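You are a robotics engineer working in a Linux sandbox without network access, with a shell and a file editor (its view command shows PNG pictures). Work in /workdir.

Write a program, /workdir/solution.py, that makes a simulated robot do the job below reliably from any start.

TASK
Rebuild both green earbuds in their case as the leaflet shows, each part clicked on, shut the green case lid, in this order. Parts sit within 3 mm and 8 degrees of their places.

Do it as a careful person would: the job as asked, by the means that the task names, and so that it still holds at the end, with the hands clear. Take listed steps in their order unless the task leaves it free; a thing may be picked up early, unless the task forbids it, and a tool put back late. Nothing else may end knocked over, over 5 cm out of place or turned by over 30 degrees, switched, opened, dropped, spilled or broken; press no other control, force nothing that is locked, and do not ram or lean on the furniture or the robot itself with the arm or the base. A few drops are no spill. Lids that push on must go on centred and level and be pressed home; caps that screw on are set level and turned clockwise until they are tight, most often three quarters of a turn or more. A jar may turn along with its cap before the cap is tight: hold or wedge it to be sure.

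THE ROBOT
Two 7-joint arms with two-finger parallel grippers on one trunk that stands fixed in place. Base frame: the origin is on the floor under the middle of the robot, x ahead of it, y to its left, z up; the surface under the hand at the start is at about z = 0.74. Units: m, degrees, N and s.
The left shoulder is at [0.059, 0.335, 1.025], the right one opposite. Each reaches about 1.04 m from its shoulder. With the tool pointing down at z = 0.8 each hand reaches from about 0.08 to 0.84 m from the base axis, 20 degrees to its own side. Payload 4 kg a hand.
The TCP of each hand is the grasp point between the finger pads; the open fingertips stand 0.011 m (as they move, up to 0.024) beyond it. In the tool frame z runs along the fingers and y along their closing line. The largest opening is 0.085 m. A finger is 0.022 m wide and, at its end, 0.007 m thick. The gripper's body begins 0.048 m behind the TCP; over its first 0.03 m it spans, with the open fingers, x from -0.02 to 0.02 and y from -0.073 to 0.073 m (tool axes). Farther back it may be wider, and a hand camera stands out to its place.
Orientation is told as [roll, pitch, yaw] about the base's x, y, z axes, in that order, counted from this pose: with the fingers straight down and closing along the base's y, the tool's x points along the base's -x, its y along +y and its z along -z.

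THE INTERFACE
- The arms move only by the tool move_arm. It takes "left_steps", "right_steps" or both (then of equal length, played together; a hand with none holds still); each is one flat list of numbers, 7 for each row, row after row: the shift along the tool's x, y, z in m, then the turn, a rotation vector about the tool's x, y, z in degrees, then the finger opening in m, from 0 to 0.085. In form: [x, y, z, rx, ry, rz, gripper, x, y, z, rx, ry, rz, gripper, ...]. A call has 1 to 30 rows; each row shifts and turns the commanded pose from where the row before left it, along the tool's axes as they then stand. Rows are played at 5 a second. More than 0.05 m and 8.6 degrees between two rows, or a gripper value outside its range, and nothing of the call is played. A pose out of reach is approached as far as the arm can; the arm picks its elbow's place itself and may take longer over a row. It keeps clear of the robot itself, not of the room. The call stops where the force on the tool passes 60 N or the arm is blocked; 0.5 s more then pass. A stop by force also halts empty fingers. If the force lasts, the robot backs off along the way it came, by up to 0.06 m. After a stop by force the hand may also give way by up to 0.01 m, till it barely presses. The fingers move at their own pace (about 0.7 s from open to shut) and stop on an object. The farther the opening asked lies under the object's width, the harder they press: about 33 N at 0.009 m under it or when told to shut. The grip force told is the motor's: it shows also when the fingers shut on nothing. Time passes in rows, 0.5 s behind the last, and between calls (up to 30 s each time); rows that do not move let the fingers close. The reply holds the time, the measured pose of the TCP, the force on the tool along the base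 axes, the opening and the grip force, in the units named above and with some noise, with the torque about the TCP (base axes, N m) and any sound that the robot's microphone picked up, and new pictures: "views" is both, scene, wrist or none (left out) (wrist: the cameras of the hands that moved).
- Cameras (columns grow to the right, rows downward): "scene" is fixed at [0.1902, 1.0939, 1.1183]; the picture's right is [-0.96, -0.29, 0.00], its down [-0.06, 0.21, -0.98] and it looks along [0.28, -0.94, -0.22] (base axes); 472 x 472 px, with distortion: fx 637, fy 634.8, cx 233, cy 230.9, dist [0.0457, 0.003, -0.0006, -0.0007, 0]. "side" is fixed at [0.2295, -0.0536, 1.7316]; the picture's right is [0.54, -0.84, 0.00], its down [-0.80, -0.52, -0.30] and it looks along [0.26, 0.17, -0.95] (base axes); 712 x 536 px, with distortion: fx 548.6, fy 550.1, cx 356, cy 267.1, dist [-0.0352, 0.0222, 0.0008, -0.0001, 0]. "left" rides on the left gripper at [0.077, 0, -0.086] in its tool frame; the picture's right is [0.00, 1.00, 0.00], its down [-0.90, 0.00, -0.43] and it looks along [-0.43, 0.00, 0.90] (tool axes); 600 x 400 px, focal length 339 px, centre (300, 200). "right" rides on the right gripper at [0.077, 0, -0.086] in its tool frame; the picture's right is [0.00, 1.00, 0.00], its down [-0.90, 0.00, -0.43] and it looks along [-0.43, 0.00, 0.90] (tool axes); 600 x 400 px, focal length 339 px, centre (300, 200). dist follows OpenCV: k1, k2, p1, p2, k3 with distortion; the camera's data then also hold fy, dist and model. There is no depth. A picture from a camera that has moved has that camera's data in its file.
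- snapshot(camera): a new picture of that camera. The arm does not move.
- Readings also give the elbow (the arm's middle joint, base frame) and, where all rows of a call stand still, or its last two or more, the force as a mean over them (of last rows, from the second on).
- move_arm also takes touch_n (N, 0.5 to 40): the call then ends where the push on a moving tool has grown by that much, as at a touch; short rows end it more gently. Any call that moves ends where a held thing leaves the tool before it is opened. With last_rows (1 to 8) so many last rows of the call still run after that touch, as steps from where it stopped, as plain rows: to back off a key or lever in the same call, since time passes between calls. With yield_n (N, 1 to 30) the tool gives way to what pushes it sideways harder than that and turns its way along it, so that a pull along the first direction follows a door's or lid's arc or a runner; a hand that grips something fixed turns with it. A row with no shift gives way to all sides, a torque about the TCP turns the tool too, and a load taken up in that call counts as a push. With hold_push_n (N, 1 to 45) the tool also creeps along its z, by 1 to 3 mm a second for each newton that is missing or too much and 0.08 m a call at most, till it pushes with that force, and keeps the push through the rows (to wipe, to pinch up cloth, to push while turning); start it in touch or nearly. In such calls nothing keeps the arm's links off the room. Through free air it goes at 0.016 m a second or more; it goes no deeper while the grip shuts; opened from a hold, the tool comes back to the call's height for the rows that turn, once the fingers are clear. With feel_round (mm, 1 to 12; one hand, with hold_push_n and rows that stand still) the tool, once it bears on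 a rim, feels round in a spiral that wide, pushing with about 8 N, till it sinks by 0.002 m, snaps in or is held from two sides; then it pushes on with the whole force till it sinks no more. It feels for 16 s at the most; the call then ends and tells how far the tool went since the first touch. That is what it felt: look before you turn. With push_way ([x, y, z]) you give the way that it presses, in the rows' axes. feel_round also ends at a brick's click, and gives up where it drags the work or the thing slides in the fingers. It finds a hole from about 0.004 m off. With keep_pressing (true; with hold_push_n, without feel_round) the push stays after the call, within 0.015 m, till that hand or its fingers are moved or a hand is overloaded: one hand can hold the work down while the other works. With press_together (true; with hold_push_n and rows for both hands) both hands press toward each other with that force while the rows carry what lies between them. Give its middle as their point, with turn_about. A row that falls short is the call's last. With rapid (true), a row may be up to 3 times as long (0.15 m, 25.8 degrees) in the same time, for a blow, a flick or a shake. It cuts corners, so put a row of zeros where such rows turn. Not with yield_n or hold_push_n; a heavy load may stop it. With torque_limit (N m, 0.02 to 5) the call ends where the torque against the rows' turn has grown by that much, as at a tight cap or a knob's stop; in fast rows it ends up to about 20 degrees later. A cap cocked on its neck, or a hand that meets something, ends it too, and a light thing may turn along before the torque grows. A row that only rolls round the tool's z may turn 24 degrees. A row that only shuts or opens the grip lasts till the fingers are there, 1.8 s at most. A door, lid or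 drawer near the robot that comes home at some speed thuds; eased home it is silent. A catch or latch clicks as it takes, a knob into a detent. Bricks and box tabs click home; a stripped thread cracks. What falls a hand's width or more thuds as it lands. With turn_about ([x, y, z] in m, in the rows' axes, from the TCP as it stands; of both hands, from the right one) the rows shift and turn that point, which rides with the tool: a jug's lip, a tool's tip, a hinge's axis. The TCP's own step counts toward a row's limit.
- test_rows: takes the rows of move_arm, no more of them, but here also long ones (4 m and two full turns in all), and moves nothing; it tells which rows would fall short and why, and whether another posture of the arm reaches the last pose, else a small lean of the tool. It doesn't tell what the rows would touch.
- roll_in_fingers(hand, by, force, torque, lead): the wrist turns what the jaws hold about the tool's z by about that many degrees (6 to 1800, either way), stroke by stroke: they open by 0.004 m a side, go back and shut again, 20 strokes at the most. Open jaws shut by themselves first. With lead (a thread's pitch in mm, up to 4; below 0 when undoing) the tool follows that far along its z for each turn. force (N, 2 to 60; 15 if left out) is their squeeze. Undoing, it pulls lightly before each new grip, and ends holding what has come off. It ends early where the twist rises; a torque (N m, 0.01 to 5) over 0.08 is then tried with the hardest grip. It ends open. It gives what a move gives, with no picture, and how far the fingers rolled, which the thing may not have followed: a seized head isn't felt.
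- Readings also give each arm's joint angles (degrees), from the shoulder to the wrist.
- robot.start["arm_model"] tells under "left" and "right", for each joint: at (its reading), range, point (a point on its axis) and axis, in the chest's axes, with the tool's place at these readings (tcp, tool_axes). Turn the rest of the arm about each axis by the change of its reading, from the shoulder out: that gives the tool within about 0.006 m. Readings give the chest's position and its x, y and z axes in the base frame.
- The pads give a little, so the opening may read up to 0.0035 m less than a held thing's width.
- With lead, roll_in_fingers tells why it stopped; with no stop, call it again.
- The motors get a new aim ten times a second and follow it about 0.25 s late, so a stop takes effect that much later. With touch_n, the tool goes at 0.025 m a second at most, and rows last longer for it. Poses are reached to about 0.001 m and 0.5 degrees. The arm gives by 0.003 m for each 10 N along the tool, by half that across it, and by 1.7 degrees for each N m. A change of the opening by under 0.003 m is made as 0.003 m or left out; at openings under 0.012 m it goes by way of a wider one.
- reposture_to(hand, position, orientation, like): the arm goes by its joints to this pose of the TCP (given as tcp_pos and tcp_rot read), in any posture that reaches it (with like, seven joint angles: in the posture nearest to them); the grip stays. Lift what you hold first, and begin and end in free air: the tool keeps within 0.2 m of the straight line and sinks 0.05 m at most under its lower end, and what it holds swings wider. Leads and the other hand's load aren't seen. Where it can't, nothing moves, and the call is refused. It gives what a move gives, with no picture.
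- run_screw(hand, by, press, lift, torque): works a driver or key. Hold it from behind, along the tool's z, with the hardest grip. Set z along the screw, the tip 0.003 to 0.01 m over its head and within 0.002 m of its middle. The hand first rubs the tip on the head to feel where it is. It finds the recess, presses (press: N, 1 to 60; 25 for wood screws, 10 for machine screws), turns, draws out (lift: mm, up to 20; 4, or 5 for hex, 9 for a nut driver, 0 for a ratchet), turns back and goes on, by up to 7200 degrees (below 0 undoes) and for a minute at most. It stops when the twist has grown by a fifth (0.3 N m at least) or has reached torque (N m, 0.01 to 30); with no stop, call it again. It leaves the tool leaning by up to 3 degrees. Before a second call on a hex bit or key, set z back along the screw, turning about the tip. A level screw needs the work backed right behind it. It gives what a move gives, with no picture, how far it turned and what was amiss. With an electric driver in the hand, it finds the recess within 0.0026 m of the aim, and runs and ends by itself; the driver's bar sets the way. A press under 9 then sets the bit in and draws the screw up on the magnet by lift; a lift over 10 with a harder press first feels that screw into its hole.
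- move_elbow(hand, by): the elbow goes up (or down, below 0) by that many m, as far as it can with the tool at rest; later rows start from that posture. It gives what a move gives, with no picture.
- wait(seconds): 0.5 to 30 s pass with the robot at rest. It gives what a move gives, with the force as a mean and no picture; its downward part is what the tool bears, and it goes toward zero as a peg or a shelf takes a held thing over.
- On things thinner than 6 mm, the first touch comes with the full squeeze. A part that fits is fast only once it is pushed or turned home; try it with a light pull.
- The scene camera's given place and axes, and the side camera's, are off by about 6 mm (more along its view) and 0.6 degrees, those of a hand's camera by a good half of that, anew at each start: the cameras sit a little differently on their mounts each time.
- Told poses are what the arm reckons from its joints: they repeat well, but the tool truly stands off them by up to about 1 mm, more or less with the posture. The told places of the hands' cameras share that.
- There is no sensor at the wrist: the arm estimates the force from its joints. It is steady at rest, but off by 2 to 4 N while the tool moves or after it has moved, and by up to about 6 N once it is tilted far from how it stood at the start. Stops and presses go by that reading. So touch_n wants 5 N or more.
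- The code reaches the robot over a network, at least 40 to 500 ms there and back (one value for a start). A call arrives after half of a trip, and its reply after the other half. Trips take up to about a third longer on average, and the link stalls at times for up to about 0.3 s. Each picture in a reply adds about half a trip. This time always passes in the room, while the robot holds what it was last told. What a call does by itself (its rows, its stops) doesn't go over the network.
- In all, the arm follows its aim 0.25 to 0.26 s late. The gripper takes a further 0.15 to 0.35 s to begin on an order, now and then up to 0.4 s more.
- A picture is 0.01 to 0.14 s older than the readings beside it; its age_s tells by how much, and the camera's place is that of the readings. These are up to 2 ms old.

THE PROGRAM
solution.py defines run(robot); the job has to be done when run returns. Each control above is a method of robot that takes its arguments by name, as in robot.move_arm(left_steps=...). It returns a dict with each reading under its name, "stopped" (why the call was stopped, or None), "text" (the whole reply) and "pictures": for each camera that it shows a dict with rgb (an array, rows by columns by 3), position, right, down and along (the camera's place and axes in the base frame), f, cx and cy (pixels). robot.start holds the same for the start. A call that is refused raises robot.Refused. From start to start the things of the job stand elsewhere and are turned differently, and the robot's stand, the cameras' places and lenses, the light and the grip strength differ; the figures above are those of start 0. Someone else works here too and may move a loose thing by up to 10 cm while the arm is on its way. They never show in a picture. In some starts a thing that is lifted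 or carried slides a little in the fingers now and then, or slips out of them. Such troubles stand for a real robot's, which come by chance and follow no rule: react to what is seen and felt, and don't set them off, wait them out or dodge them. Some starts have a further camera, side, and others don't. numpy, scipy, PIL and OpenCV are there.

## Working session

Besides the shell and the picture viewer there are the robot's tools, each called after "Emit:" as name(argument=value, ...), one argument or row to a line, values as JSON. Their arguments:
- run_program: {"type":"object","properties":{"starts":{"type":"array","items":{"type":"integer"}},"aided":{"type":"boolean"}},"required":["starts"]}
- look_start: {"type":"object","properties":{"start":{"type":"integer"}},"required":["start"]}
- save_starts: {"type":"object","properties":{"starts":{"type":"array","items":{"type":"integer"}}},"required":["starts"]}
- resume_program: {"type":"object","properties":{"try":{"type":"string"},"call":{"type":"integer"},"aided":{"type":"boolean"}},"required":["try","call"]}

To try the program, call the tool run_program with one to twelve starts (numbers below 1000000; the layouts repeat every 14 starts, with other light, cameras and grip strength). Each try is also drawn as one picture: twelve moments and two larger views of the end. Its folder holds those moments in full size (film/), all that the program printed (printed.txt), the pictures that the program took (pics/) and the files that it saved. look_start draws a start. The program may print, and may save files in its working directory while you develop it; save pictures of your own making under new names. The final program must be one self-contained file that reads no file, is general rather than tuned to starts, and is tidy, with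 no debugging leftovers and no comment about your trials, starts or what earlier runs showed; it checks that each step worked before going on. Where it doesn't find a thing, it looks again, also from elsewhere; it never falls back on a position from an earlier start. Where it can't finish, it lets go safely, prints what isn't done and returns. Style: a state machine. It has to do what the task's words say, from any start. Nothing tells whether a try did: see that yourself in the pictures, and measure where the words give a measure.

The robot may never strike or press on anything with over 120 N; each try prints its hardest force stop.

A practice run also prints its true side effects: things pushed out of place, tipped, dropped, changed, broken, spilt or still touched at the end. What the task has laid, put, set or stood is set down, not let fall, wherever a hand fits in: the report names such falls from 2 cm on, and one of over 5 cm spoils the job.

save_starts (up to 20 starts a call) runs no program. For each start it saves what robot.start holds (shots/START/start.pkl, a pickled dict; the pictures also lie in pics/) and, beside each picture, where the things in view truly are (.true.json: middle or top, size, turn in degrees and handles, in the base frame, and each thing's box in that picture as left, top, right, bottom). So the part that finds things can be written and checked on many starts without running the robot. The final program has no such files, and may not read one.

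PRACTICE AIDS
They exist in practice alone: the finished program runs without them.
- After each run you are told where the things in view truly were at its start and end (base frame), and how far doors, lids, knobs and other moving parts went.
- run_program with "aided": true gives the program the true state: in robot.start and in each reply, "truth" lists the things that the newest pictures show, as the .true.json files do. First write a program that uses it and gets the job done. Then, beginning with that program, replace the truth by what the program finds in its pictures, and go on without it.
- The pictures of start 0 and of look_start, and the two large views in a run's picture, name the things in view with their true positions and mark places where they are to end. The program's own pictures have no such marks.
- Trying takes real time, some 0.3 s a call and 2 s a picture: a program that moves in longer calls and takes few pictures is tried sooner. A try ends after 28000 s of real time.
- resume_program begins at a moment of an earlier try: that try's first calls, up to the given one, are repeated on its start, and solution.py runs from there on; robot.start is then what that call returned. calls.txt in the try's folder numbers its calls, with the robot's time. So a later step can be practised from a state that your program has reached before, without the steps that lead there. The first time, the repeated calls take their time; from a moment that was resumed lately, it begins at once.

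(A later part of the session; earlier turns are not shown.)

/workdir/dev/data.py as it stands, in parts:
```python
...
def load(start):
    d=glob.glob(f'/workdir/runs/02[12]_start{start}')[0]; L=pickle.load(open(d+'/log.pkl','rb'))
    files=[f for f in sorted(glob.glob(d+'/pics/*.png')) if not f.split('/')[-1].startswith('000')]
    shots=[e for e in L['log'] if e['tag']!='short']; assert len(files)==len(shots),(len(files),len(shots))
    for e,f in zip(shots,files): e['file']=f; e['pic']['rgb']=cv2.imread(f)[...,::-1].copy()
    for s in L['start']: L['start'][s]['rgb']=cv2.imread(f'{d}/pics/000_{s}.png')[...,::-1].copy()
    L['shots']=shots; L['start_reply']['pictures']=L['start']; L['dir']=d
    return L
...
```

```bash
cd /workdir; cat dev/off.py dev/data.py dev/collect.py dev/prep.py; python3 dev/lay.py; cat dev/lay.py
```

```text
import sys,os; sys.path.insert(0,'/workdir/dev')
os.environ['OMP_NUM_THREADS']=os.environ['OPENBLAS_NUM_THREADS']='1'
from data import *
import time
for f in sorted(glob.glob('/workdir/src/[a-d]_*.py')): exec(compile(open(f).read(),f,'exec'))
cv2.setNumThreads(1)
class R: pass
NAME={'earbud body':BODY,'stick battery':BATTERY,'stem board':BOARD,'stem lid':STEM_LID,'earbud speaker':SPEAKER,'earbud dome':DOME,'soft ear tip':EAR_TIP}
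def setup(s,verbose=False):
    L=load(s); r=R(); r.start=L['start_reply']; H={k:Hand(r,k) for k in('left','right')}
    def shot(e): h=H[e['side']]; h.read(e['reply']); return Shot(h,e['pic'])
    for k,h in H.items():
        m,share=fit_lens(h,[shot(e) for e in L['shots'] if e['tag']=='finger' and e['side']==k])
        if verbose: print(s,k,'lens',(m.place-h.lens_place).round(1),Rotation.from_matrix(h.lens_axes.T@m.axes).as_rotvec(degrees=True).round(2),round(share,2))
        h.lens_place,h.lens_axes=m
    L['H']=H; L['shot']=shot; L['mat']=on_bench(L['c0'][0]-15,L['c0'][1],0)
    return L
import pickle, glob, cv2, numpy as np
def load(start):
    d=glob.glob(f'/workdir/runs/02[12]_start{start}')[0]; L=pickle.load(open(d+'/log.pkl','rb'))
    files=[f for f in sorted(glob.glob(d+'/pics/*.png')) if not f.split('/')[-1].startswith('000')]
    shots=[e for e in L['log'] if e['tag']!='short']; assert len(files)==len(shots),(len(files),len(shots))
    for e,f in zip(shots,files): e['file']=f; e['pic']['rgb']=cv2.imread(f)[...,::-1].copy()
    for s in L['start']: L['start'][s]['rgb']=cv2.imread(f'{d}/pics/000_{s}.png')[...,::-1].copy()
    L['shots']=shots; L['start_reply']['pictures']=L['start']; L['dir']=d
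    return L
STARTS=list(range(42,56))
import pickle
def run(robot):
    lid=[t for t in robot.start['truth'] if t['name']=='green case lid'][0]
    c0=1000*np.array([lid['pivot'][0]-0.03,lid['pivot'][1],0.74])
    hands=[Hand(robot,'left'),Hand(robot,'right')]; LOG=[]; parts={}
    def shot(h,tag,**k):
        pic=h.picture(); LOG.append(dict(tag=tag,side=h.side,reply={a:b for a,b in h.reply.items() if a not in('pictures','text')},pic={a:b for a,b in pic.items() if a!='rgb'},**k))
        for t in h.reply['truth']:
            if 'size' in t and any(w in t['name'] for w in('earbud','stem','stick','ear tip')) and 'case' not in t['name']: parts[(t['name'],tuple(t['centre']))]=t
    def go(h,*p):
        try: h.go(*p); return True
        except Setback as e: LOG.append(dict(tag='short',side=h.side,goal=p[-1],got=h.pose,why=str(e))); return False
    def park(h): go(h,shifted(h.pose,[0,0,max(0,840-h.pose[2])]),pose_at([350,450*h.sign,975],0))
    def cam(h,place,pitches=(0,-10,-20,-30),yaw=0,least=0):
        for p in pitches:
            q=pose_at(place-attitude(yaw,p)@h.lens_place,yaw,p); q[2]=max(q[2],least)
            if h.reaches(q) and h.reaches(pose_at([*q[:2],max(830,q[2])],yaw,p)): return q
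    park(hands[1])
    for h in hands:
        go(h,cam(h,c0+[-140,40*h.sign,330])); shot(h,'over')
        go(h,pose_at(c0+[-90,80*h.sign,76],0))
        for o in (22,50,85): h.jaws(o); shot(h,'finger')
        for y in ((110,) if h.sign>0 else (-110,-330)):
            for x in (-270,-140,-10):
                go(h,cam(h,c0+[x,y,260])); shot(h,'survey')
        for place in ([-10,0,205],[-66,13,205]):
            q=cam(h,c0+place,least=828)
            if q is not None: go(h,q); shot(h,'case')
        q=pose_at(c0+[-11,13.5,42],0)
        if h.reaches(pose_at(c0+[-11,13.5,90],0)):
            go(h,pose_at(c0+[-40,13.5,90],0)); h.jaws(12); go(h,q); shot(h,'hover'); go(h,pose_at(c0+[-40,13.5,90],0)); h.jaws(85)
        park(h)
    for h in hands:
        for t in list(parts.values()):
            p=1000*np.array(t['centre']); r=p-c0
            if (p[1]>0)!=(h.sign>0): continue
            for off in ((-15,60),(-15,-60),(-100,0)):
                low=r[0]+off[0]+100<25 or (abs(r[1]+off[1])>125 and r[0]+off[0]<20)
                hgt=140 if low else 190
                place=np.r_[p[:2]+np.array(off)*hgt/150,740+hgt]
                least=max(740+(28 if low else 82),740+1.73*(place[0]+77+25-c0[0]-120),815 if place[1]-c0[1]<-180 and place[0]+77>c0[0]+20 else 0)
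                q=cam(h,place,least=least)
                if q is None: continue
                top=max(830,q[2])
                if go(h,pose_at([*h.pose[:2],max(830,h.pose[2])],*h.pose[3:]),pose_at([*q[:2],top],*q[3:]),q): shot(h,'look',part=t)
        park(h)
    pickle.dump(dict(c0=c0,log=LOG,parts=list(parts.values()),start={s:(({a:b for a,b in robot.start['pictures'][s].items() if a!='rgb'})) for s in robot.start['pictures']},start_reply={a:b for a,b in robot.start.items() if a not in('pictures','text')}),open('log.pkl','wb'))
    print('short:',[(e['side'],e['goal'].round(),e['got'].round(),e['why']) for e in LOG if e['tag']=='short'])
from off import *
import pickle
def prep(s):
    L=setup(s); out=[]; mats={}
    for k in('left','right'):
        S=lambda tag:[L['shot'](e) for e in L['shots'] if e['tag']==tag and e['side']==k]
        ring=raised(rounded_outline(MAT_SIZE,1.0,6.0),4.0); mats[k]=fit_outline(S('over')+S('survey')[:3],ring,L['mat'],(4,2,2),np.ones(len(ring),bool))[0]
    for t in L['parts']:
        es=[e for e in L['shots'] if e['tag']=='look' and e['part']==t]
        p=1000*np.array(t['centre'])
        if len(es)<2 or not all(any(u['name']==t['name'] and u['centre']==t['centre'] for u in e['reply']['truth']) or not any(u['name']==t['name'] and np.linalg.norm(np.array(u['centre'])*1000-p)<110 and u not in L['parts'][:0] and False for u in e['reply']['truth']) for e in es): continue
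        if not any(any(u['name']==t['name'] and u['centre']==t['centre'] for u in e['reply']['truth']) for e in es[-2:]): continue
        mat=mats[es[0]['side']]; views=[]; rg=[]
        for e in es:
            q=L['shot'](e); case=Frame(mat.out(CASE_ON_MAT),mat.axes)
            q.hidden|=grown(q.outline(case.out(lid_points(LID_OPEN))),2)|grown(q.outline(case.out(raised(rounded_outline(CASE_SIZE,CASE_CORNER,3),8,13))),2)
            if not q.shows(p[None])[0]: continue
            q.sort_colours(mat); v=q.evidence(p); views.append((tuple(v.lens),v.corner,v.layers)); h,w=v.layers.shape[1:]
            rg.append(np.pad(q.even,((1,1),(1,1),(0,0)))[v.corner[1]+1:v.corner[1]+1+h,v.corner[0]+1:v.corner[0]+1+w].clip(0,255).astype('u1'))
        if views: out.append(dict(s=s,t=t,views=views,rgb=rg,off=mat.place-L['mat'].place,rel=p-L['c0']))
    return out
if __name__=='__main__':
    from multiprocessing import Pool
    A=sum(Pool(2).map(prep,STARTS),[]); pickle.dump(A,open('/tmp/looks.pkl','wb')); print(len(A))
0 [0.608 0.03 ] body(-81,-235,y-73) body(-131,18,y-10) batt(-47,58,y-75) batt(-55,-54,y-110) board(-66,121,y-94,T54) board(-21,-82,y-106,T9) slid(20,143,y-110) slid(39,-89,y-109) spk(-200,14,y81) spk(-70,-15,y-101) dome(-162,180,y99) dome(-160,-46,y-56) tip(17,-392,y-28,T123) tip(93,-37,y163) [('purple wide plug', [0.58, -0.318, 0.744])]
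1 [ 0.558 -0.12 ] body(-169,-134,y-175) body(25,-266,y37) batt(29,159,y-63) batt(-60,-106,y-98) board(12,103,y-85) board(8,-71,y-68,T14) slid(-73,18,y-94) slid(17,-142,y-79) spk(-216,-73,y-131) spk(-67,-50,y84) dome(111,231,y68) dome(81,110,y52,T18) tip(-174,120,y-31) tip(-148,-75,y-171) [('purple wide plug', [0.531, -0.468, 0.744])]
2 [0.558 0.03 ] body(81,68,y-34,T10) body(92,227,y164) batt(-27,59,y-69) batt(-81,-84,y-82) board(-42,156,y-78) board(-27,-59,y-108,T32) slid(41,152,y-104) slid(-12,-157,y-85) spk(-146,69,y166) spk(33,-262,y-107) dome(36,-112,y101) dome(-141,-173,y17) tip(-161,126,y-42) tip(-63,84,y-8) [('green earbud case', [0.558, 0.03, 0.748])]
3 [ 0.658 -0.07 ] body(43,119,y-66) body(-148,-23,y155) batt(-52,152,y-73) batt(-80,-24,y-104) board(-24,85,y-97,T22) board(-24,-113,y-70) slid(1,77,y-98,T9) slid(-48,-73,y-120) spk(128,137,y-172) spk(-130,45,y-53) dome(102,-15,y15) dome(-75,81,y138) tip(44,-66,y-27) tip(-89,36,y40) [('green earbud case', [0.658, -0.07, 0.748])]
4 [0.558 0.08 ] body(103,-230,y86) body(-101,-172,y-18) batt(36,62,y-105) batt(-19,-62,y-64,T11) board(-54,61,y-70) board(-39,-104,y-102,T90) slid(10,155,y-111) slid(23,-123,y-99) spk(66,59,y4) spk(-135,-29,y140) dome(-63,19,y70) dome(-88,-65,y121) tip(-103,-26,y-99) tip(-139,22,y-80) [('purple wide plug', [0.531, -0.268, 0.744])]
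5 [0.608 0.03 ] body(70,184,y15) body(-154,-147,y-35) batt(-40,154,y-70) batt(-77,-10,y-113) board(7,74,y-83,T12) board(3,-69,y-118,z7) slid(41,119,y-100) slid(-75,-61,y-79) spk(-159,78,y87) spk(4,160,y138) dome(-109,142,y-72,T23) dome(56,-236,y69) tip(-53,59,y-170) tip(44,-137,y32) [('purple wide plug', [0.58, -0.318, 0.744])]
6 [ 0.608 -0.07 ] body(-60,71,y-165) body(-144,183,y-85) batt(36,61,y-113) batt(-79,-117,y-87,T90) board(11,161,y-102) board(-10,-62,y-83,T10) slid(33,114,y-96) slid(35,-123,y-104) spk(91,33,y-84) spk(89,-220,y-58) dome(-206,45,y165) dome(-150,28,y27) tip(-68,12,y-157) tip(-75,-52,y-130) [('green earbud case', [0.608, -0.07, 0.748])]
7 [0.558 0.08 ] body(-152,49,y-31) body(-30,152,y-3) batt(32,66,y-96,T180) batt(45,-116,y-107) board(-27,59,y-79,T32) board(38,-73,y-114) slid(46,121,y-67) slid(19,-127,y-92) spk(-75,45,y-28) spk(-54,-46,y44) dome(-171,151,y-104) dome(10,-266,y149) tip(-82,-6,y67) tip(-138,-47,y147) [('purple lead', [0.42, -0.294, 0.742])]
8 [ 0.558 -0.12 ] body(-75,-59,y-30) body(-183,133,y-54) batt(-67,39,y-69) batt(44,-106,y-57) board(-39,59,y-81) board(-21,-76,y-80,T14) slid(-4,82,y-69,T7) slid(29,-153,y-81) spk(-198,221,y106) spk(-154,-224,y94) dome(94,-78,y-170) dome(37,154,y25) tip(44,92,y118) tip(-66,125,y27) [('green earbud case', [0.558, -0.12, 0.748])]
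9 [0.558 0.08 ] body(-170,-98,y-6) body(59,102,y-27) batt(-24,69,y-105,z7) batt(-78,-118,y-89,T90) board(-79,-8,y-113) board(-8,-73,y-103,T15) slid(-67,52,y-90) slid(-62,-69,y-88) spk(28,57,y-1) spk(-155,65,y-54) dome(-102,38,y41) dome(-2,-229,y-108) tip(27,229,y-72) tip(45,-139,y-163) [('green earbud case', [0.558, 0.08, 0.748])]
10 [ 0.608 -0.07 ] body(-83,204,y107,T7) body(-150,46,y177) batt(-68,56,y-94) batt(33,-107,y-95) board(-59,130,y-101) board(-22,-80,y-107,T9) slid(-5,106,y-73) slid(-1,-148,y-85) spk(-133,-62,y-125) spk(-46,-206,y132) dome(-21,156,y-66) dome(-70,-95,y-137) tip(12,221,y133) tip(-195,-89,y-97) [('green earbud case', [0.608, -0.07, 0.748])]
11 [ 0.558 -0.02 ] body(-113,155,y-36,T9) body(108,-68,y-85) batt(39,114,y-54) batt(-37,-62,y-91) board(-36,79,y-94) board(-30,-128,y-81,T21) slid(12,64,y-95,z7) slid(14,-104,y-69) spk(-75,-77,y-98) spk(108,-177,y35) dome(-110,-129,y17,T20) dome(-180,-152,y-53) tip(-95,240,y115) tip(-73,92,y-163) [('purple wide plug', [0.531, -0.368, 0.744])]
12 [ 0.558 -0.02 ] body(63,-104,y-54) body(95,235,y-178) batt(-36,62,y-65) batt(-9,-72,y-117,T17) board(-73,26,y-115) board(18,-82,y-89,T8) slid(19,127,y-65) slid(27,-159,y-90) spk(99,103,y101) spk(-184,-4,y80) dome(-54,-70,y-19) dome(64,153,y-169) tip(-74,-131,y130) tip(98,-232,y-7) [('green earbud case', [0.558, -0.02, 0.748])]
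13 [ 0.608 -0.07 ] body(68,35,y134) body(-169,-52,y116) batt(-72,37,y-75) batt(-69,-163,y-89) board(3,63,y-93,z7) board(-42,-106,y-67,T34) slid(16,124,y-120) slid(11,-138,y-58) spk(-41,154,y113) spk(138,-45,y102) dome(58,223,y172) dome(-71,88,y-5) tip(-104,221,y115) tip(-52,-45,y-102) [('green earbud case', [0.608, -0.07, 0.748])]
import json,glob
import numpy as np
SH={'earbud body':'body','stick battery':'batt','stem board':'board','stem lid':'slid','earbud speaker':'spk','earbud dome':'dome','soft ear tip':'tip'}
def layout(s):
    d={}
    for f in glob.glob(f'/workdir/shots/{s%14}/pics/*.true.json'):
        for t in json.load(open(f))['things']:
            d[(t['name'],tuple(t.get('centre',[])))]=t
    lid=[t for t in d.values() if t['name']=='green case lid'][0]
    c=np.array(lid['pivot'][:2])-[0.03,0]
    return c,list(d.values())
if __name__=='__main__':
  for s in range(14):
    c,T=layout(s)
    print(s,c.round(3),' '.join(f"{SH[t['name']]}({(t['centre'][0]-c[0])*1000:.0f},{(t['centre'][1]-c[1])*1000:.0f},y{t['yaw']:.0f}"+(f",T{t['tilt']}" if t['tilt']>2 else '')+(f",z{t['foot_top_z'][0]*1000-740:.0f}" if t['foot_top_z'][0]>0.7445 else '')+')' for n in SH for t in T if t['name']==n),[ (t['name'],t['centre']) for t in T if t['name'] not in SH and t['name']!='green case lid'])
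```

```bash
cd /workdir; cat dev/t5.py dev/t7.py dev/t3.py; cat dev/m1.py dev/e1.py
```

```text
from off import *
import pickle
np.set_printoptions(suppress=True,linewidth=200)
A=pickle.load(open('/tmp/looks.pkl','rb'))
for a in A: a['views']=[Evidence(Frame(*l),c,y) for l,c,y in a['views']]; a['kind']=NAME[a['t']['name']]
def floor_of(a): return MAT_TOP if -105<a['rel'][0]<75 and abs(a['rel'][1])<190 else BENCH
def overlay(a,part,n=150):
    out=[]
    for v,rgb in zip(a['views'],a['rgb']):
        u=to_pixels(v.lens.into(part.frame.out(part.kind.middle)))-v.corner; k=n/ (FOCUS*max(26,part.kind.size[0]+6)/np.linalg.norm(v.lens.place-part.frame.place)); M=np.array([[k,0,n/2-k*u[0]],[0,k,n/2-k*u[1]]])
        im=cv2.warpAffine(rgb,M,(n,n),flags=cv2.INTER_CUBIC)[...,::-1].copy(); P=part.frame.out(part.kind.points); vis=(part.kind.normals@part.frame.axes.T)@(v.lens.place-part.frame.place)>0
        cols=np.array([(0,200,0),(255,255,255),(0,200,255),(255,80,0),(60,60,60),(0,0,0),(0,0,0)]); ly=np.clip(v.layers,0,1); cm=np.tensordot(ly,cols,(0,0)).clip(0,255).astype('u1'); cm=cv2.warpAffine(cm,M,(n,n))
        for p,c in zip(((to_pixels(v.lens.into(P))-v.corner)@M[:,:2].T+M[:,2])[vis],part.kind.colours[vis]):
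            x,y=np.round(p).astype(int)
            if 0<=x<n and 0<=y<n: cm[y,x]=(255,0,255) if c not in(GOLD,DARK) else (0,0,255)
        out.append(np.vstack([im,cm]))
    while len(out)<3: out.append(out[0]*0)
    im=np.hstack(out); cv2.putText(im,f"{a['s']} T{a['t']['tilt']} fit{part.frame.tilt:.0f} m{part.match:.2f}",(2,11),0,0.4,(0,255,255),1); return im
def sheet(ims,cols=4,f='../v/a.png'):
    while len(ims)%cols: ims.append(ims[0]*0)
    cv2.imwrite(f,np.vstack([np.hstack(ims[i:i+cols]) for i in range(0,len(ims),cols)]))
if __name__=='__main__':
  ims=[]
  for kind in LEAFLET_ORDER:
    E=[];t0=time.time()
    for a in A:
        if a['kind'] is not kind or a['t']['tilt']>0 or a['t']['foot_top_z'][0]>0.7445: continue
        p=1000*np.array(a['t']['centre']); f=fit_lying(kind,a['views'],p+[1.5,-1,0],floor_of(a)); g=fit_free(f,a['views'],floor_of(a))
        d=f.frame.out(kind.middle)-p-a['off']; dg=g.frame.out(kind.middle)-f.frame.out(kind.middle)
        E.append([d[0],d[1],wrap(f.frame.yaw-a['t']['yaw']-(180 if kind is BODY else 0),kind.symmetry) if kind.symmetry else 0,f.score,f.match,g.score-f.score,g.frame.tilt,*dg])
        if len(E) in(1,9) or (len(E)==5 and kind in(BATTERY,BOARD)): ims.append(overlay(a,f))
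    E=np.array(E); print(kind.name,len(kind.points),len(E),round((time.time()-t0)/len(E),2),'\n  mean',E.mean(0).round(2),'\n  std ',E.std(0).round(2),'\n  max ',np.abs(E).max(0).round(2),'minmatch',E[:,4].min().round(2))
  sheet(ims)
from t5 import *
ims=[]
for a in A:
    kind=a['kind']; fl=floor_of(a)
    if a['t']['tilt']==0 and a['t']['foot_top_z'][0]<0.7445: continue
    p=1000*np.array(a['t']['centre']); t0=time.time()
    fs=[fit_lying(kind,a['views'],p+[1.5,-1,0],fl,r) for r in kind.rolls]
    gs=[fit_free(f,a['views'],fl) for f in fs]+[fit_free(fs[0],a['views'],fl,r) for r in(-40,40)]
    g=max(gs,key=lambda g:g.score); d=g.frame.out(kind.middle)-p-a['off']
    print(a['s'],kind.name[-7:],len(a['views']),'T',a['t']['tilt'],'fit %.0f'%g.frame.tilt,'end %.0f'%np.degrees(np.arcsin(g.frame.axes[2,0])),d.round(1),'m%.2f'%g.match,'ly',[int(f.score) for f in fs],'free',[(int(f.score),int(f.frame.tilt)) for f in gs],'%.1fs'%(time.time()-t0))
    if a['t']['tilt']>30: ims.append(overlay(a,g))
sheet(ims)
from off import *
np.set_printoptions(suppress=True,linewidth=200)
SZ=[];D=[]
for s in STARTS:
    L=setup(s,True); c0=L['c0']
    for k in('left','right'):
        S=lambda tag:[L['shot'](e) for e in L['shots'] if e['tag']==tag and e['side']==k]
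        p=red_patch(S('over')[0]); (cx,cy),(w,h),a=cv2.minAreaRect(p)
        ring=raised(rounded_outline(MAT_SIZE,1.0,6.0),4.0)
        m,sh=fit_outline(S('over')+S('survey')[:3],ring,on_bench(cx,cy,wrap(a,90)),(6,4,2,2),np.ones(len(ring),bool))
        ring=raised(rounded_outline(CASE_SIZE,CASE_CORNER,1.5),13.0); out=[]; d=[(m.place-L['mat'].place)[:2]]
        for q in S('case')[-1:]+S('hover'):
            c,s2=fit_outline([q],ring,Frame(m.out(CASE_ON_MAT),m.axes),(4,3,2,2),ring[:,0]<20); out.append(f'{(c.place-c0)[:2].round(2)} {c.yaw:.1f} {s2:.2f}'); d.append((c.place-c0)[:2])
        D.append(d)
        q=S('case')[-1]; keep=np.abs(ring[:,1])>12; keep|=ring[:,0]<0
        def drawn(shot,v):
            r=ring*[v[3]/58,v[4]/62,1]; return [shot.pixels(on_bench(*v[:3]).out(x[keep])) for x in (r,r+0.02*(np.roll(r,-1,0)-np.roll(r,1,0)))]
        v,_=fit_edges([q],drawn,np.array([*c.place[:2],0,58,62]),(3,2,2),0.01); SZ.append(v[3:])
        print('   mat',(m.place-L['mat'].place)[:2].round(2),round(m.yaw,2),round(sh,2),'|',' | '.join(out),v[3:].round(1))
print(np.median(SZ,0),np.std(SZ,0)); D=np.array(D); print(D.mean(0).round(2),D.std(0).round(2),(D[:,2]-D[:,1]).std(0),(D[:,1]-D[:,0]).std(0))
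import numpy as np, cv2, pickle
from scipy.spatial.transform import Rotation as Rot
MM=0.001
DOWN=np.diag([-1.,1.,-1.])
def spin(yaw): return Rot.from_euler('z',yaw,degrees=True).as_matrix()
def attitude(yaw,lean=(0,0)): return Rot.from_rotvec([lean[0],lean[1],0],degrees=True).as_matrix()@spin(yaw)@DOWN
def reach_of(o): return 0.02057-0.05715+np.sqrt(0.05715**2-(o/2-0.0058)**2)+0.004
class Hand:
    def __init__(s,robot,side):
        s.robot,s.side=robot,side; s.sign=1 if side=='left' else -1; s.grip=0.085; s.heard=[]; s.read(robot.start)
    def read(s,r):
        s.r=r; s.p=np.array(r[s.side+'_tcp_pos']); s.R=Rot.from_euler('xyz',r[s.side+'_tcp_rot'],degrees=True).as_matrix()@DOWN
        s.f=np.array(r[s.side+'_wrist_force']); s.o=r[s.side+'_opening']
        if r.get('heard'): s.heard.append(r['heard'])
    def angles(s,R):
        ax=np.cross([0,0,-1],R[:,2]); n=np.linalg.norm(ax); lean=ax[:2]*np.degrees(np.arctan2(n,-R[2,2]))/max(n,1e-12)
        M=attitude(0,lean).T@R; yaw=-np.degrees(np.arctan2(M[1,0],M[0,0]))
        return np.r_[s.sign*((s.sign*yaw+45)%360-45),lean]
    def rows(s,way,step=0.045):
        p,R=s.p,s.R; out=[]
        for q,Q in way:
            Q=R if Q is None else Q; p0,a,b=p,s.angles(R),s.angles(Q)
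            n=int(max(np.linalg.norm(q-p0)/step,(abs(b[0]-a[0])+np.linalg.norm(b[1:]-a[1:]))/8.3))+1
            for t in np.arange(1,n+1)/n:
                c=a+t*(b-a); p1,R1=p0+t*(q-p0),attitude(c[0],c[1:])
                out.append([*(R.T@(p1-p)),*Rot.from_matrix(R.T@R1).as_rotvec(degrees=True)]); p,R=p1,R1
        return out
    def play(s,rows,rest=0,**k):
        rows=list(rows)+[[0]*6]*rest
        while rows:
            ch,rows=rows[:30],rows[30:]; kk={a:b for a,b in k.items() if a!='views' or not rows}
            s.read(s.robot.move_arm(**{s.side+'_steps':[float(v) for row in ch for v in (*row,s.grip)]},**kk))
            if s.r['stopped']: return False
        return True
    def go(s,p,R=None,rest=1,step=0.045,**k): return s.play(s.rows([(np.array(p,float),R)],step),rest,**k)
    def fine(s,p,R=None,tol=0.0004,tries=5):
        R=s.R if R is None else R; p=np.array(p,float)
        if np.linalg.norm(s.p-p)>0.0015 or Rot.from_matrix(s.R.T@R).magnitude()>0.015: s.go(p,R)
        for i in range(tries):
            e=s.R.T@(p-s.p); w=Rot.from_matrix(s.R.T@R).as_rotvec(degrees=True)
            if np.linalg.norm(e)<tol and np.linalg.norm(w)<0.5: break
            g=0.9 if np.linalg.norm(e)>0.001 else 0.5
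            s.play([[*(g*e-[0,0,0.003]),*(0.6*w)],[0,0,0.003,0,0,0]],1)
    def shift(s,d,step=0.001,rest=0,**k): return s.go(s.p+d,None,rest,step,**k)
    def jaws(s,g):
        s.grip=g; s.play([],1); s.play([],1)
    def look(s): s.play([],1,views='wrist'); return s.r
    def st(s): return f"p={np.round((s.p-s.c0)*1000,1)} f={s.f} o={s.o*1000:.1f} {s.r.get('heard') or ''} {'STOP' if s.r['stopped'] else ''}"
SH={'body':'earbud body','batt':'stick battery','board':'stem board','slid':'stem lid','spk':'earbud speaker','dome':'earbud dome','tip':'soft ear tip'}
def truth(r,kind,near):
    c=[t for t in r['truth'] if t['name']==SH[kind]]
    return min(c,key=lambda t:np.linalg.norm(np.array(t['centre'][:2])-near[:2])) if c else None
def tshow(t,c0): return 'none' if t is None else f"c={np.round((np.array(t['centre'])-c0)*1000)} yaw={t['yaw']} tilt={t['tilt']} z={np.round(np.array(t['foot_top_z'])*1000-740)}"
PICK={4:dict(body=(-101,-172),batt=(36,62),board=(-54,61),slid=(10,155),spk=(-135,-29),dome=(-63,19),tip=(-139,22)),
      12:dict(body=(63,-104),batt=(-36,62),board=(-73,26),slid=(19,127),spk=(-184,-4),dome=(-54,-70),tip=(-74,-131)),
      8:dict(body=(-75,-59),batt=(-67,39),board=(-39,59),slid=(29,-153),spk=(-154,-224),dome=(37,154),tip=(44,92))}
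#        width, open, lift of tips, seat x, grip cmd, release, pitch
SPEC=dict(body=(9.5,20,0.7,11,6.5,19,0),batt=(6,13,1,11,4.7,14,0),board=(6,13,0,11,4.7,14,-12),slid=(10,18,0.7,11,6.5,22,0),spk=(12,22,1.5,-11.3,9,20,0),dome=(18,28,1,-11.3,15,25,0),tip=(12,22,0,-11.3,9.5,22,0))
def run(robot):
    log=open('log.txt','w',buffering=1)
    def P(*a): print(*a,file=log)
    lid=[t for t in robot.start['truth'] if t['name']=='green case lid'][0]
    c0=np.array([lid['pivot'][0]-0.03,lid['pivot'][1],0.74]); lay=4 if c0[1]>0.05 else 12 if c0[1]>-0.05 else 8
    L,Rr=Hand(robot,'left'),Hand(robot,'right'); L.c0=Rr.c0=c0
    if lay==8: L,Rr=Rr,L
    Rr.go([0.35,Rr.sign*0.45,1.0]); H=L; H.read(Rr.r)
    def push(top,tag):
        out=[str(H.heard)]
        for i in range(20):
            if H.heard or H.f[2]>top: break
            H.play([[*(H.R.T@[0,0,-0.002]),0,0,0]],2); out.append(f'{(H.p[2]-0.74-0.0246)*1000:.1f}/{H.f[2]:.0f}')
        P(tag,*out,H.st())
    for kind,(w,op,lift,sx,cmd,rel,pitch) in SPEC.items():
        near=c0+[*np.array(PICK[lay][kind])*MM,0]; T=Rot.from_euler('y',pitch,degrees=True).as_matrix(); low=np.array([0.011*(pitch!=0),0,reach_of(w*MM)])
        H.grip=op*MM; H.go([*H.p[:2],0.86]); H.go(near+[0,0,0.12],attitude(0)); t=truth(H.look(),kind,near); P(kind,tshow(t,c0),'call',H.r['time'])
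        p=np.array(t['centre']); yaw=t['yaw']+180
        if kind=='body': p[:2]+=spin(yaw)[:2,0]*0.009
        if kind in('spk','dome','tip'): yaw=0
        if kind in('batt','board','slid') and lay==8: yaw+=180
        p[2]=t['foot_top_z'][0]; R=attitude(yaw)@T; q=p-R@low
        H.go([*q[:2],0.86],R); H.go(q+[0,0,0.018],R); H.fine(q+[0,0,0.003],R)
        H.shift([0,0,-0.012],touch_n=6); H.play([],2); z=H.p[2]; P(' touch',round((z-q[2])*1000,1))
        if lift: H.fine([*q[:2],z+lift*MM+reach_of(w*MM)-reach_of(op*MM)],R,0.0003)
        H.jaws(cmd*MM); P(' grip',round((H.p[2]-z)*1000,1),H.o,H.r[H.side+'_grip_force'])
        H.go([*H.p[:2],0.82]); t=truth(H.look(),kind,H.p); P(' held',tshow(t,H.p+H.R@low),'o',H.o,H.r[H.side+'_grip_force'])
        if t['centre'][2]<0.77: continue
        off=(H.R@T.T).T@(np.array(t['centre'])-H.p-H.R@low); dx=0 if kind=='body' else -off[0]
        H.go([*H.p[:2],0.85]); s=c0+[sx*MM,0.0135,0]; R=attitude(0)@T; q=s-R@low-[dx,0,0]
        H.go([q[0]-0.01,q[1],0.85],R); top={'tip':0.028,'dome':0.022}.get(kind,0.016)
        H.fine(q+[0,0,top+lift*MM+0.002],R); H.look()
        H.heard=[]; H.shift([0,0,-0.022],touch_n=5); H.play([],2); P(' contact',np.round((H.p-q)*1000,1))
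        push(6 if kind in('body','batt','board','spk') else 14,' hold')
        P(' pressed',tshow(truth(H.look(),kind,s),c0))
        H.play([[*(H.R.T@[0,0,max(H.f[2]-2,0)/1850]),0,0,0]],1); H.jaws(rel*MM); H.go([*H.p[:2],0.80],step=0.01)
        t=truth(H.look(),kind,s); P(' left',tshow(t,c0),H.heard)
        if not H.heard:
            H.jaws(0.0); s=s-[0.009*(kind=='body'),0,0]; H.fine([*s[:2],t['foot_top_z'][1]+0.0246+0.003],attitude(0)); H.shift([0,0,-0.012],touch_n=5); H.play([],2); P(' press',H.st())
            push(24,' push')
            H.go([*s[:2],0.80],step=0.01); H.jaws(0.03); P(' left',tshow(truth(H.look(),kind,s),c0),H.heard)
    H.jaws(0.0); H.go([*H.p[:2],0.86]); D=0.023; H.heard=[]
    def at(th,gap=0): 
        a=np.radians(th); return c0+[0.030-0.048*np.cos(a)+(D+gap)*np.sin(a)+0.011,0,0.013+0.048*np.sin(a)+(D+gap)*np.cos(a)+0.0246]
    q=at(106,0.014); H.go([*q[:2],0.86],attitude(0)); H.go(q)
    for th in (106,90,75,60,45,30,20,10,5):
        H.go(at(th),step=0.004,touch_n=12); l=[t for t in H.look()['truth'] if t['name']=='green case lid']; P(th,H.st(),l and l[0]['now'],H.heard)
    H.shift([0,0,-0.02],touch_n=6); H.play([],2); push(12,'lid'); H.go([*H.p[:2],0.86],step=0.01); H.look()
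```

View /workdir/v/all_left.png

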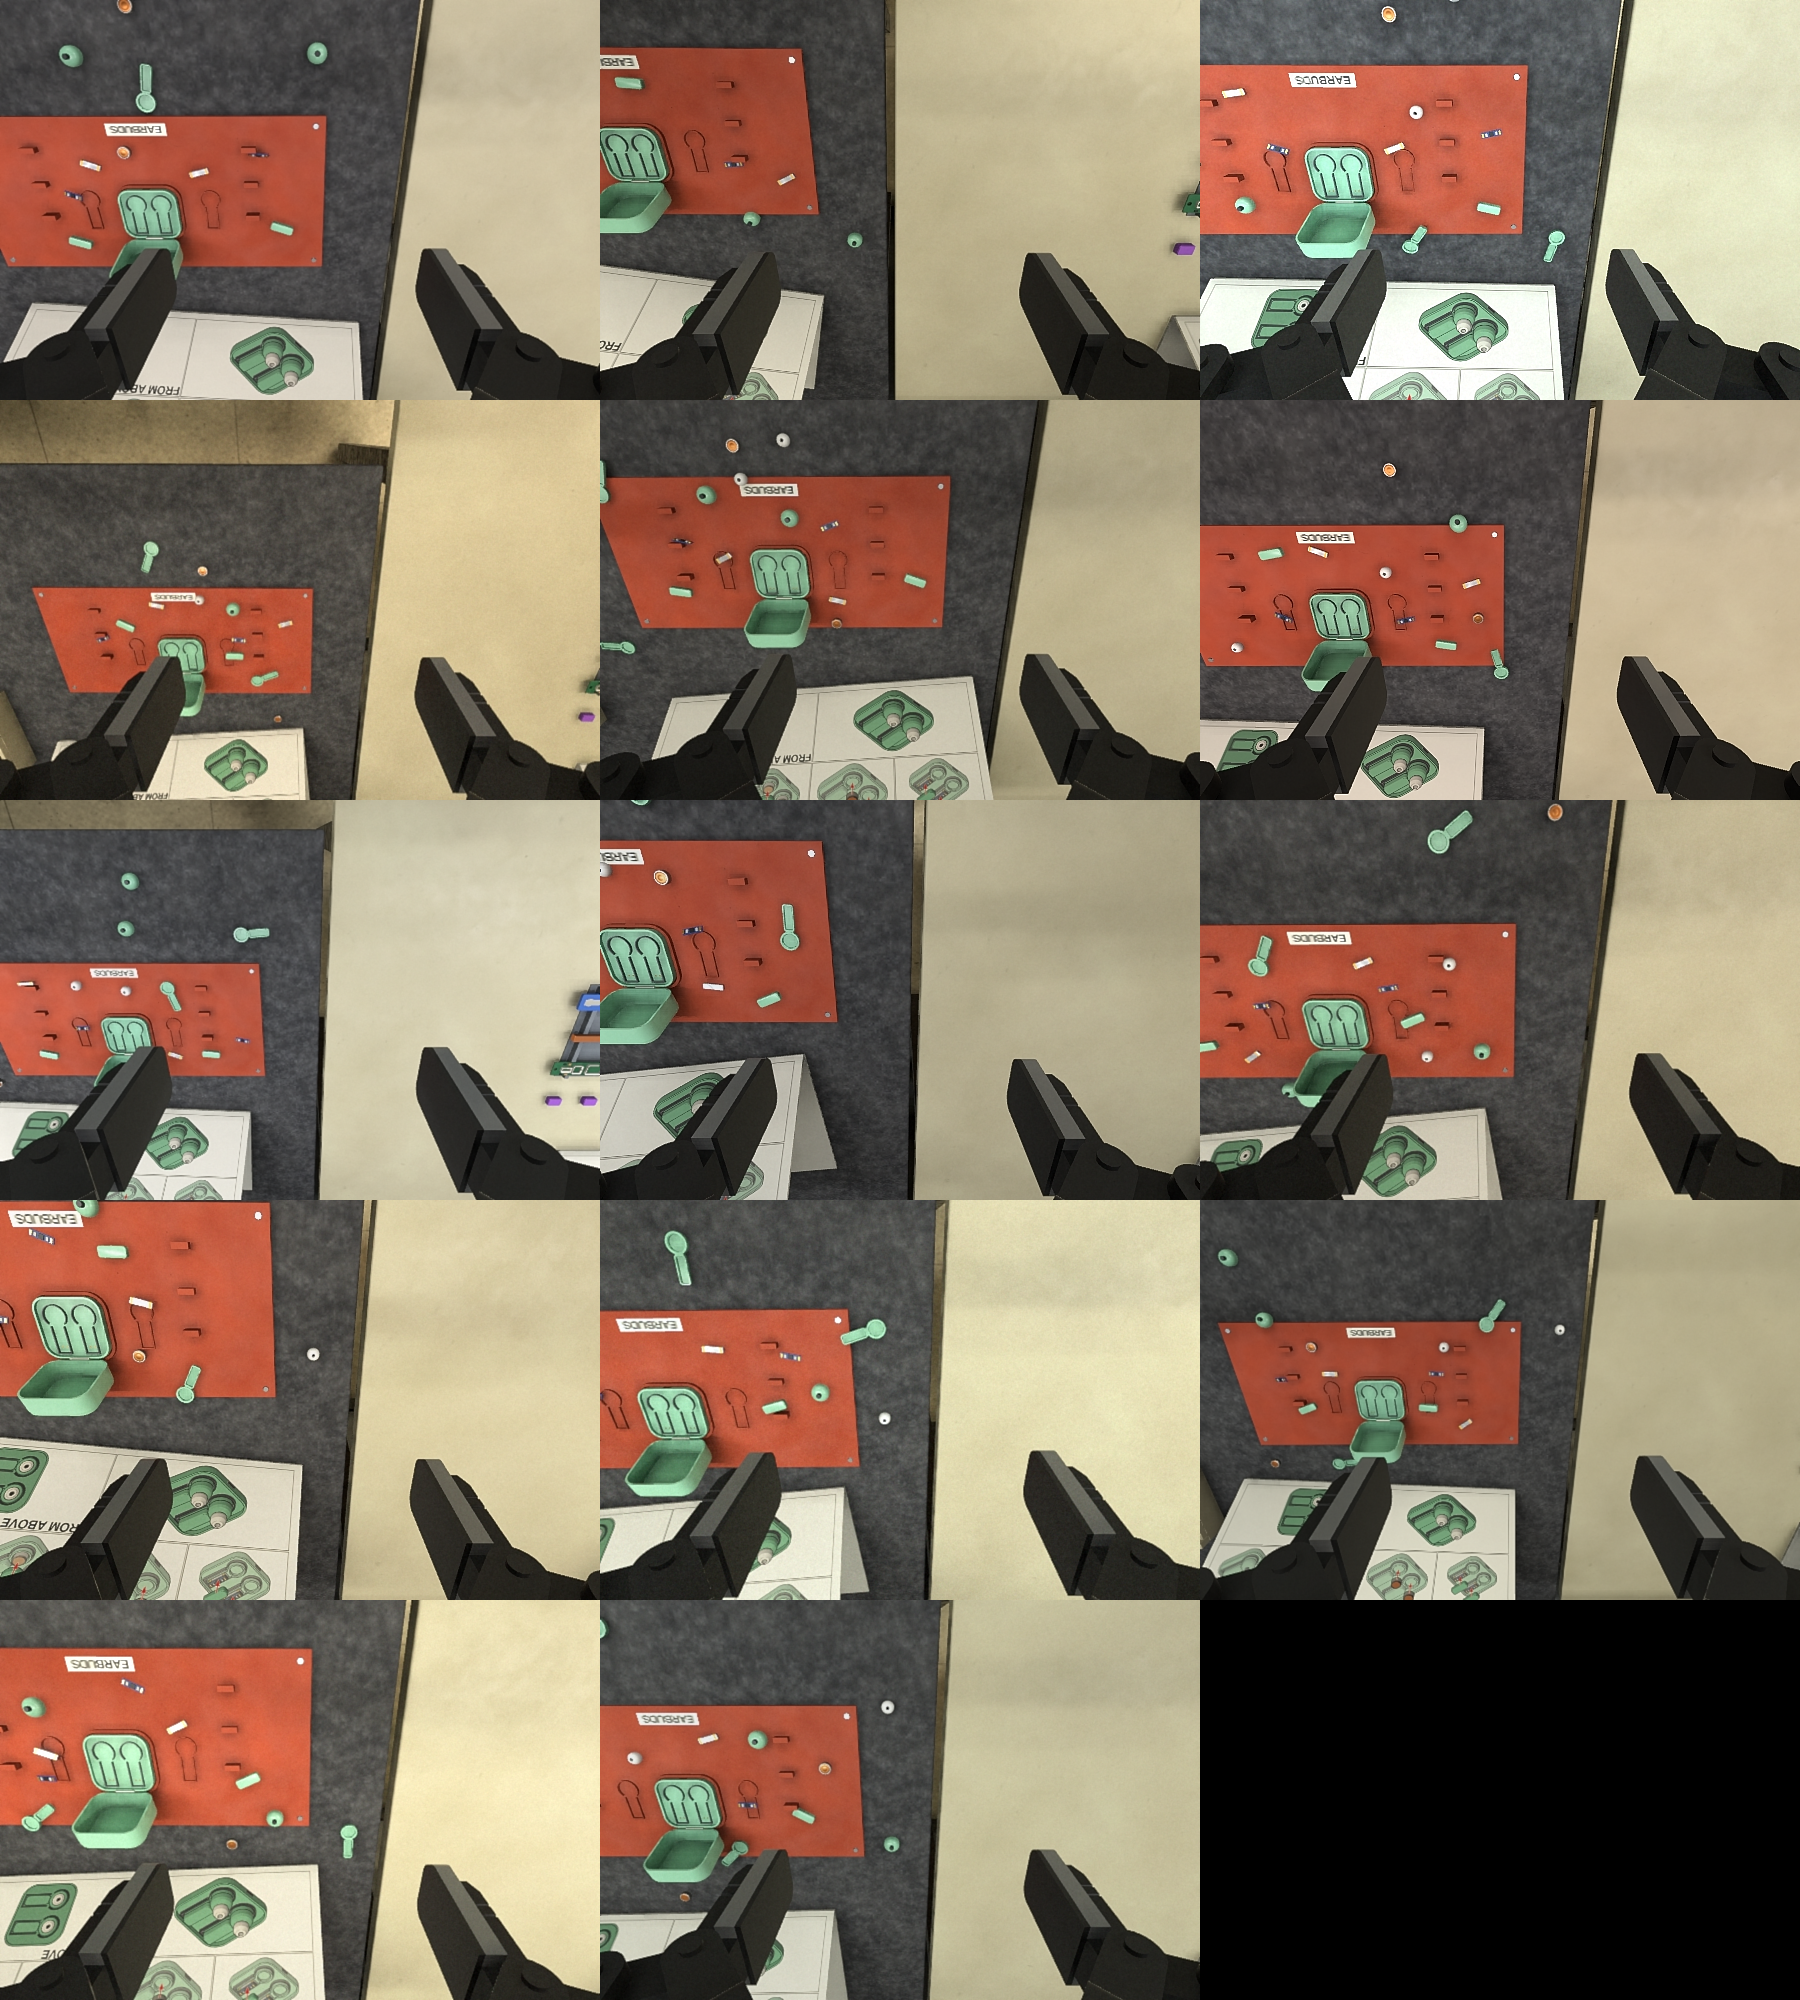

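```bash
cd /workdir/dev; cat > t8.py <<'E'
from off import *
ims=[]
for s in (42,45,47):
    L=load(s)
    ims+=[e['pic']['rgb'][...,::-1] for e in L['shots'] if e['tag']=='survey' and e['side']=='right'][3:]
L=load(42); ims+=[e['pic']['rgb'][...,::-1] for e in L['shots'] if e['tag']=='survey' and e['side']=='left']
cv2.imwrite('../v/a.png',np.vstack([np.hstack(ims[i:i+3]) for i in range(0,12,3)]))
E
python3 t8.py
```

```text
(no output)
```

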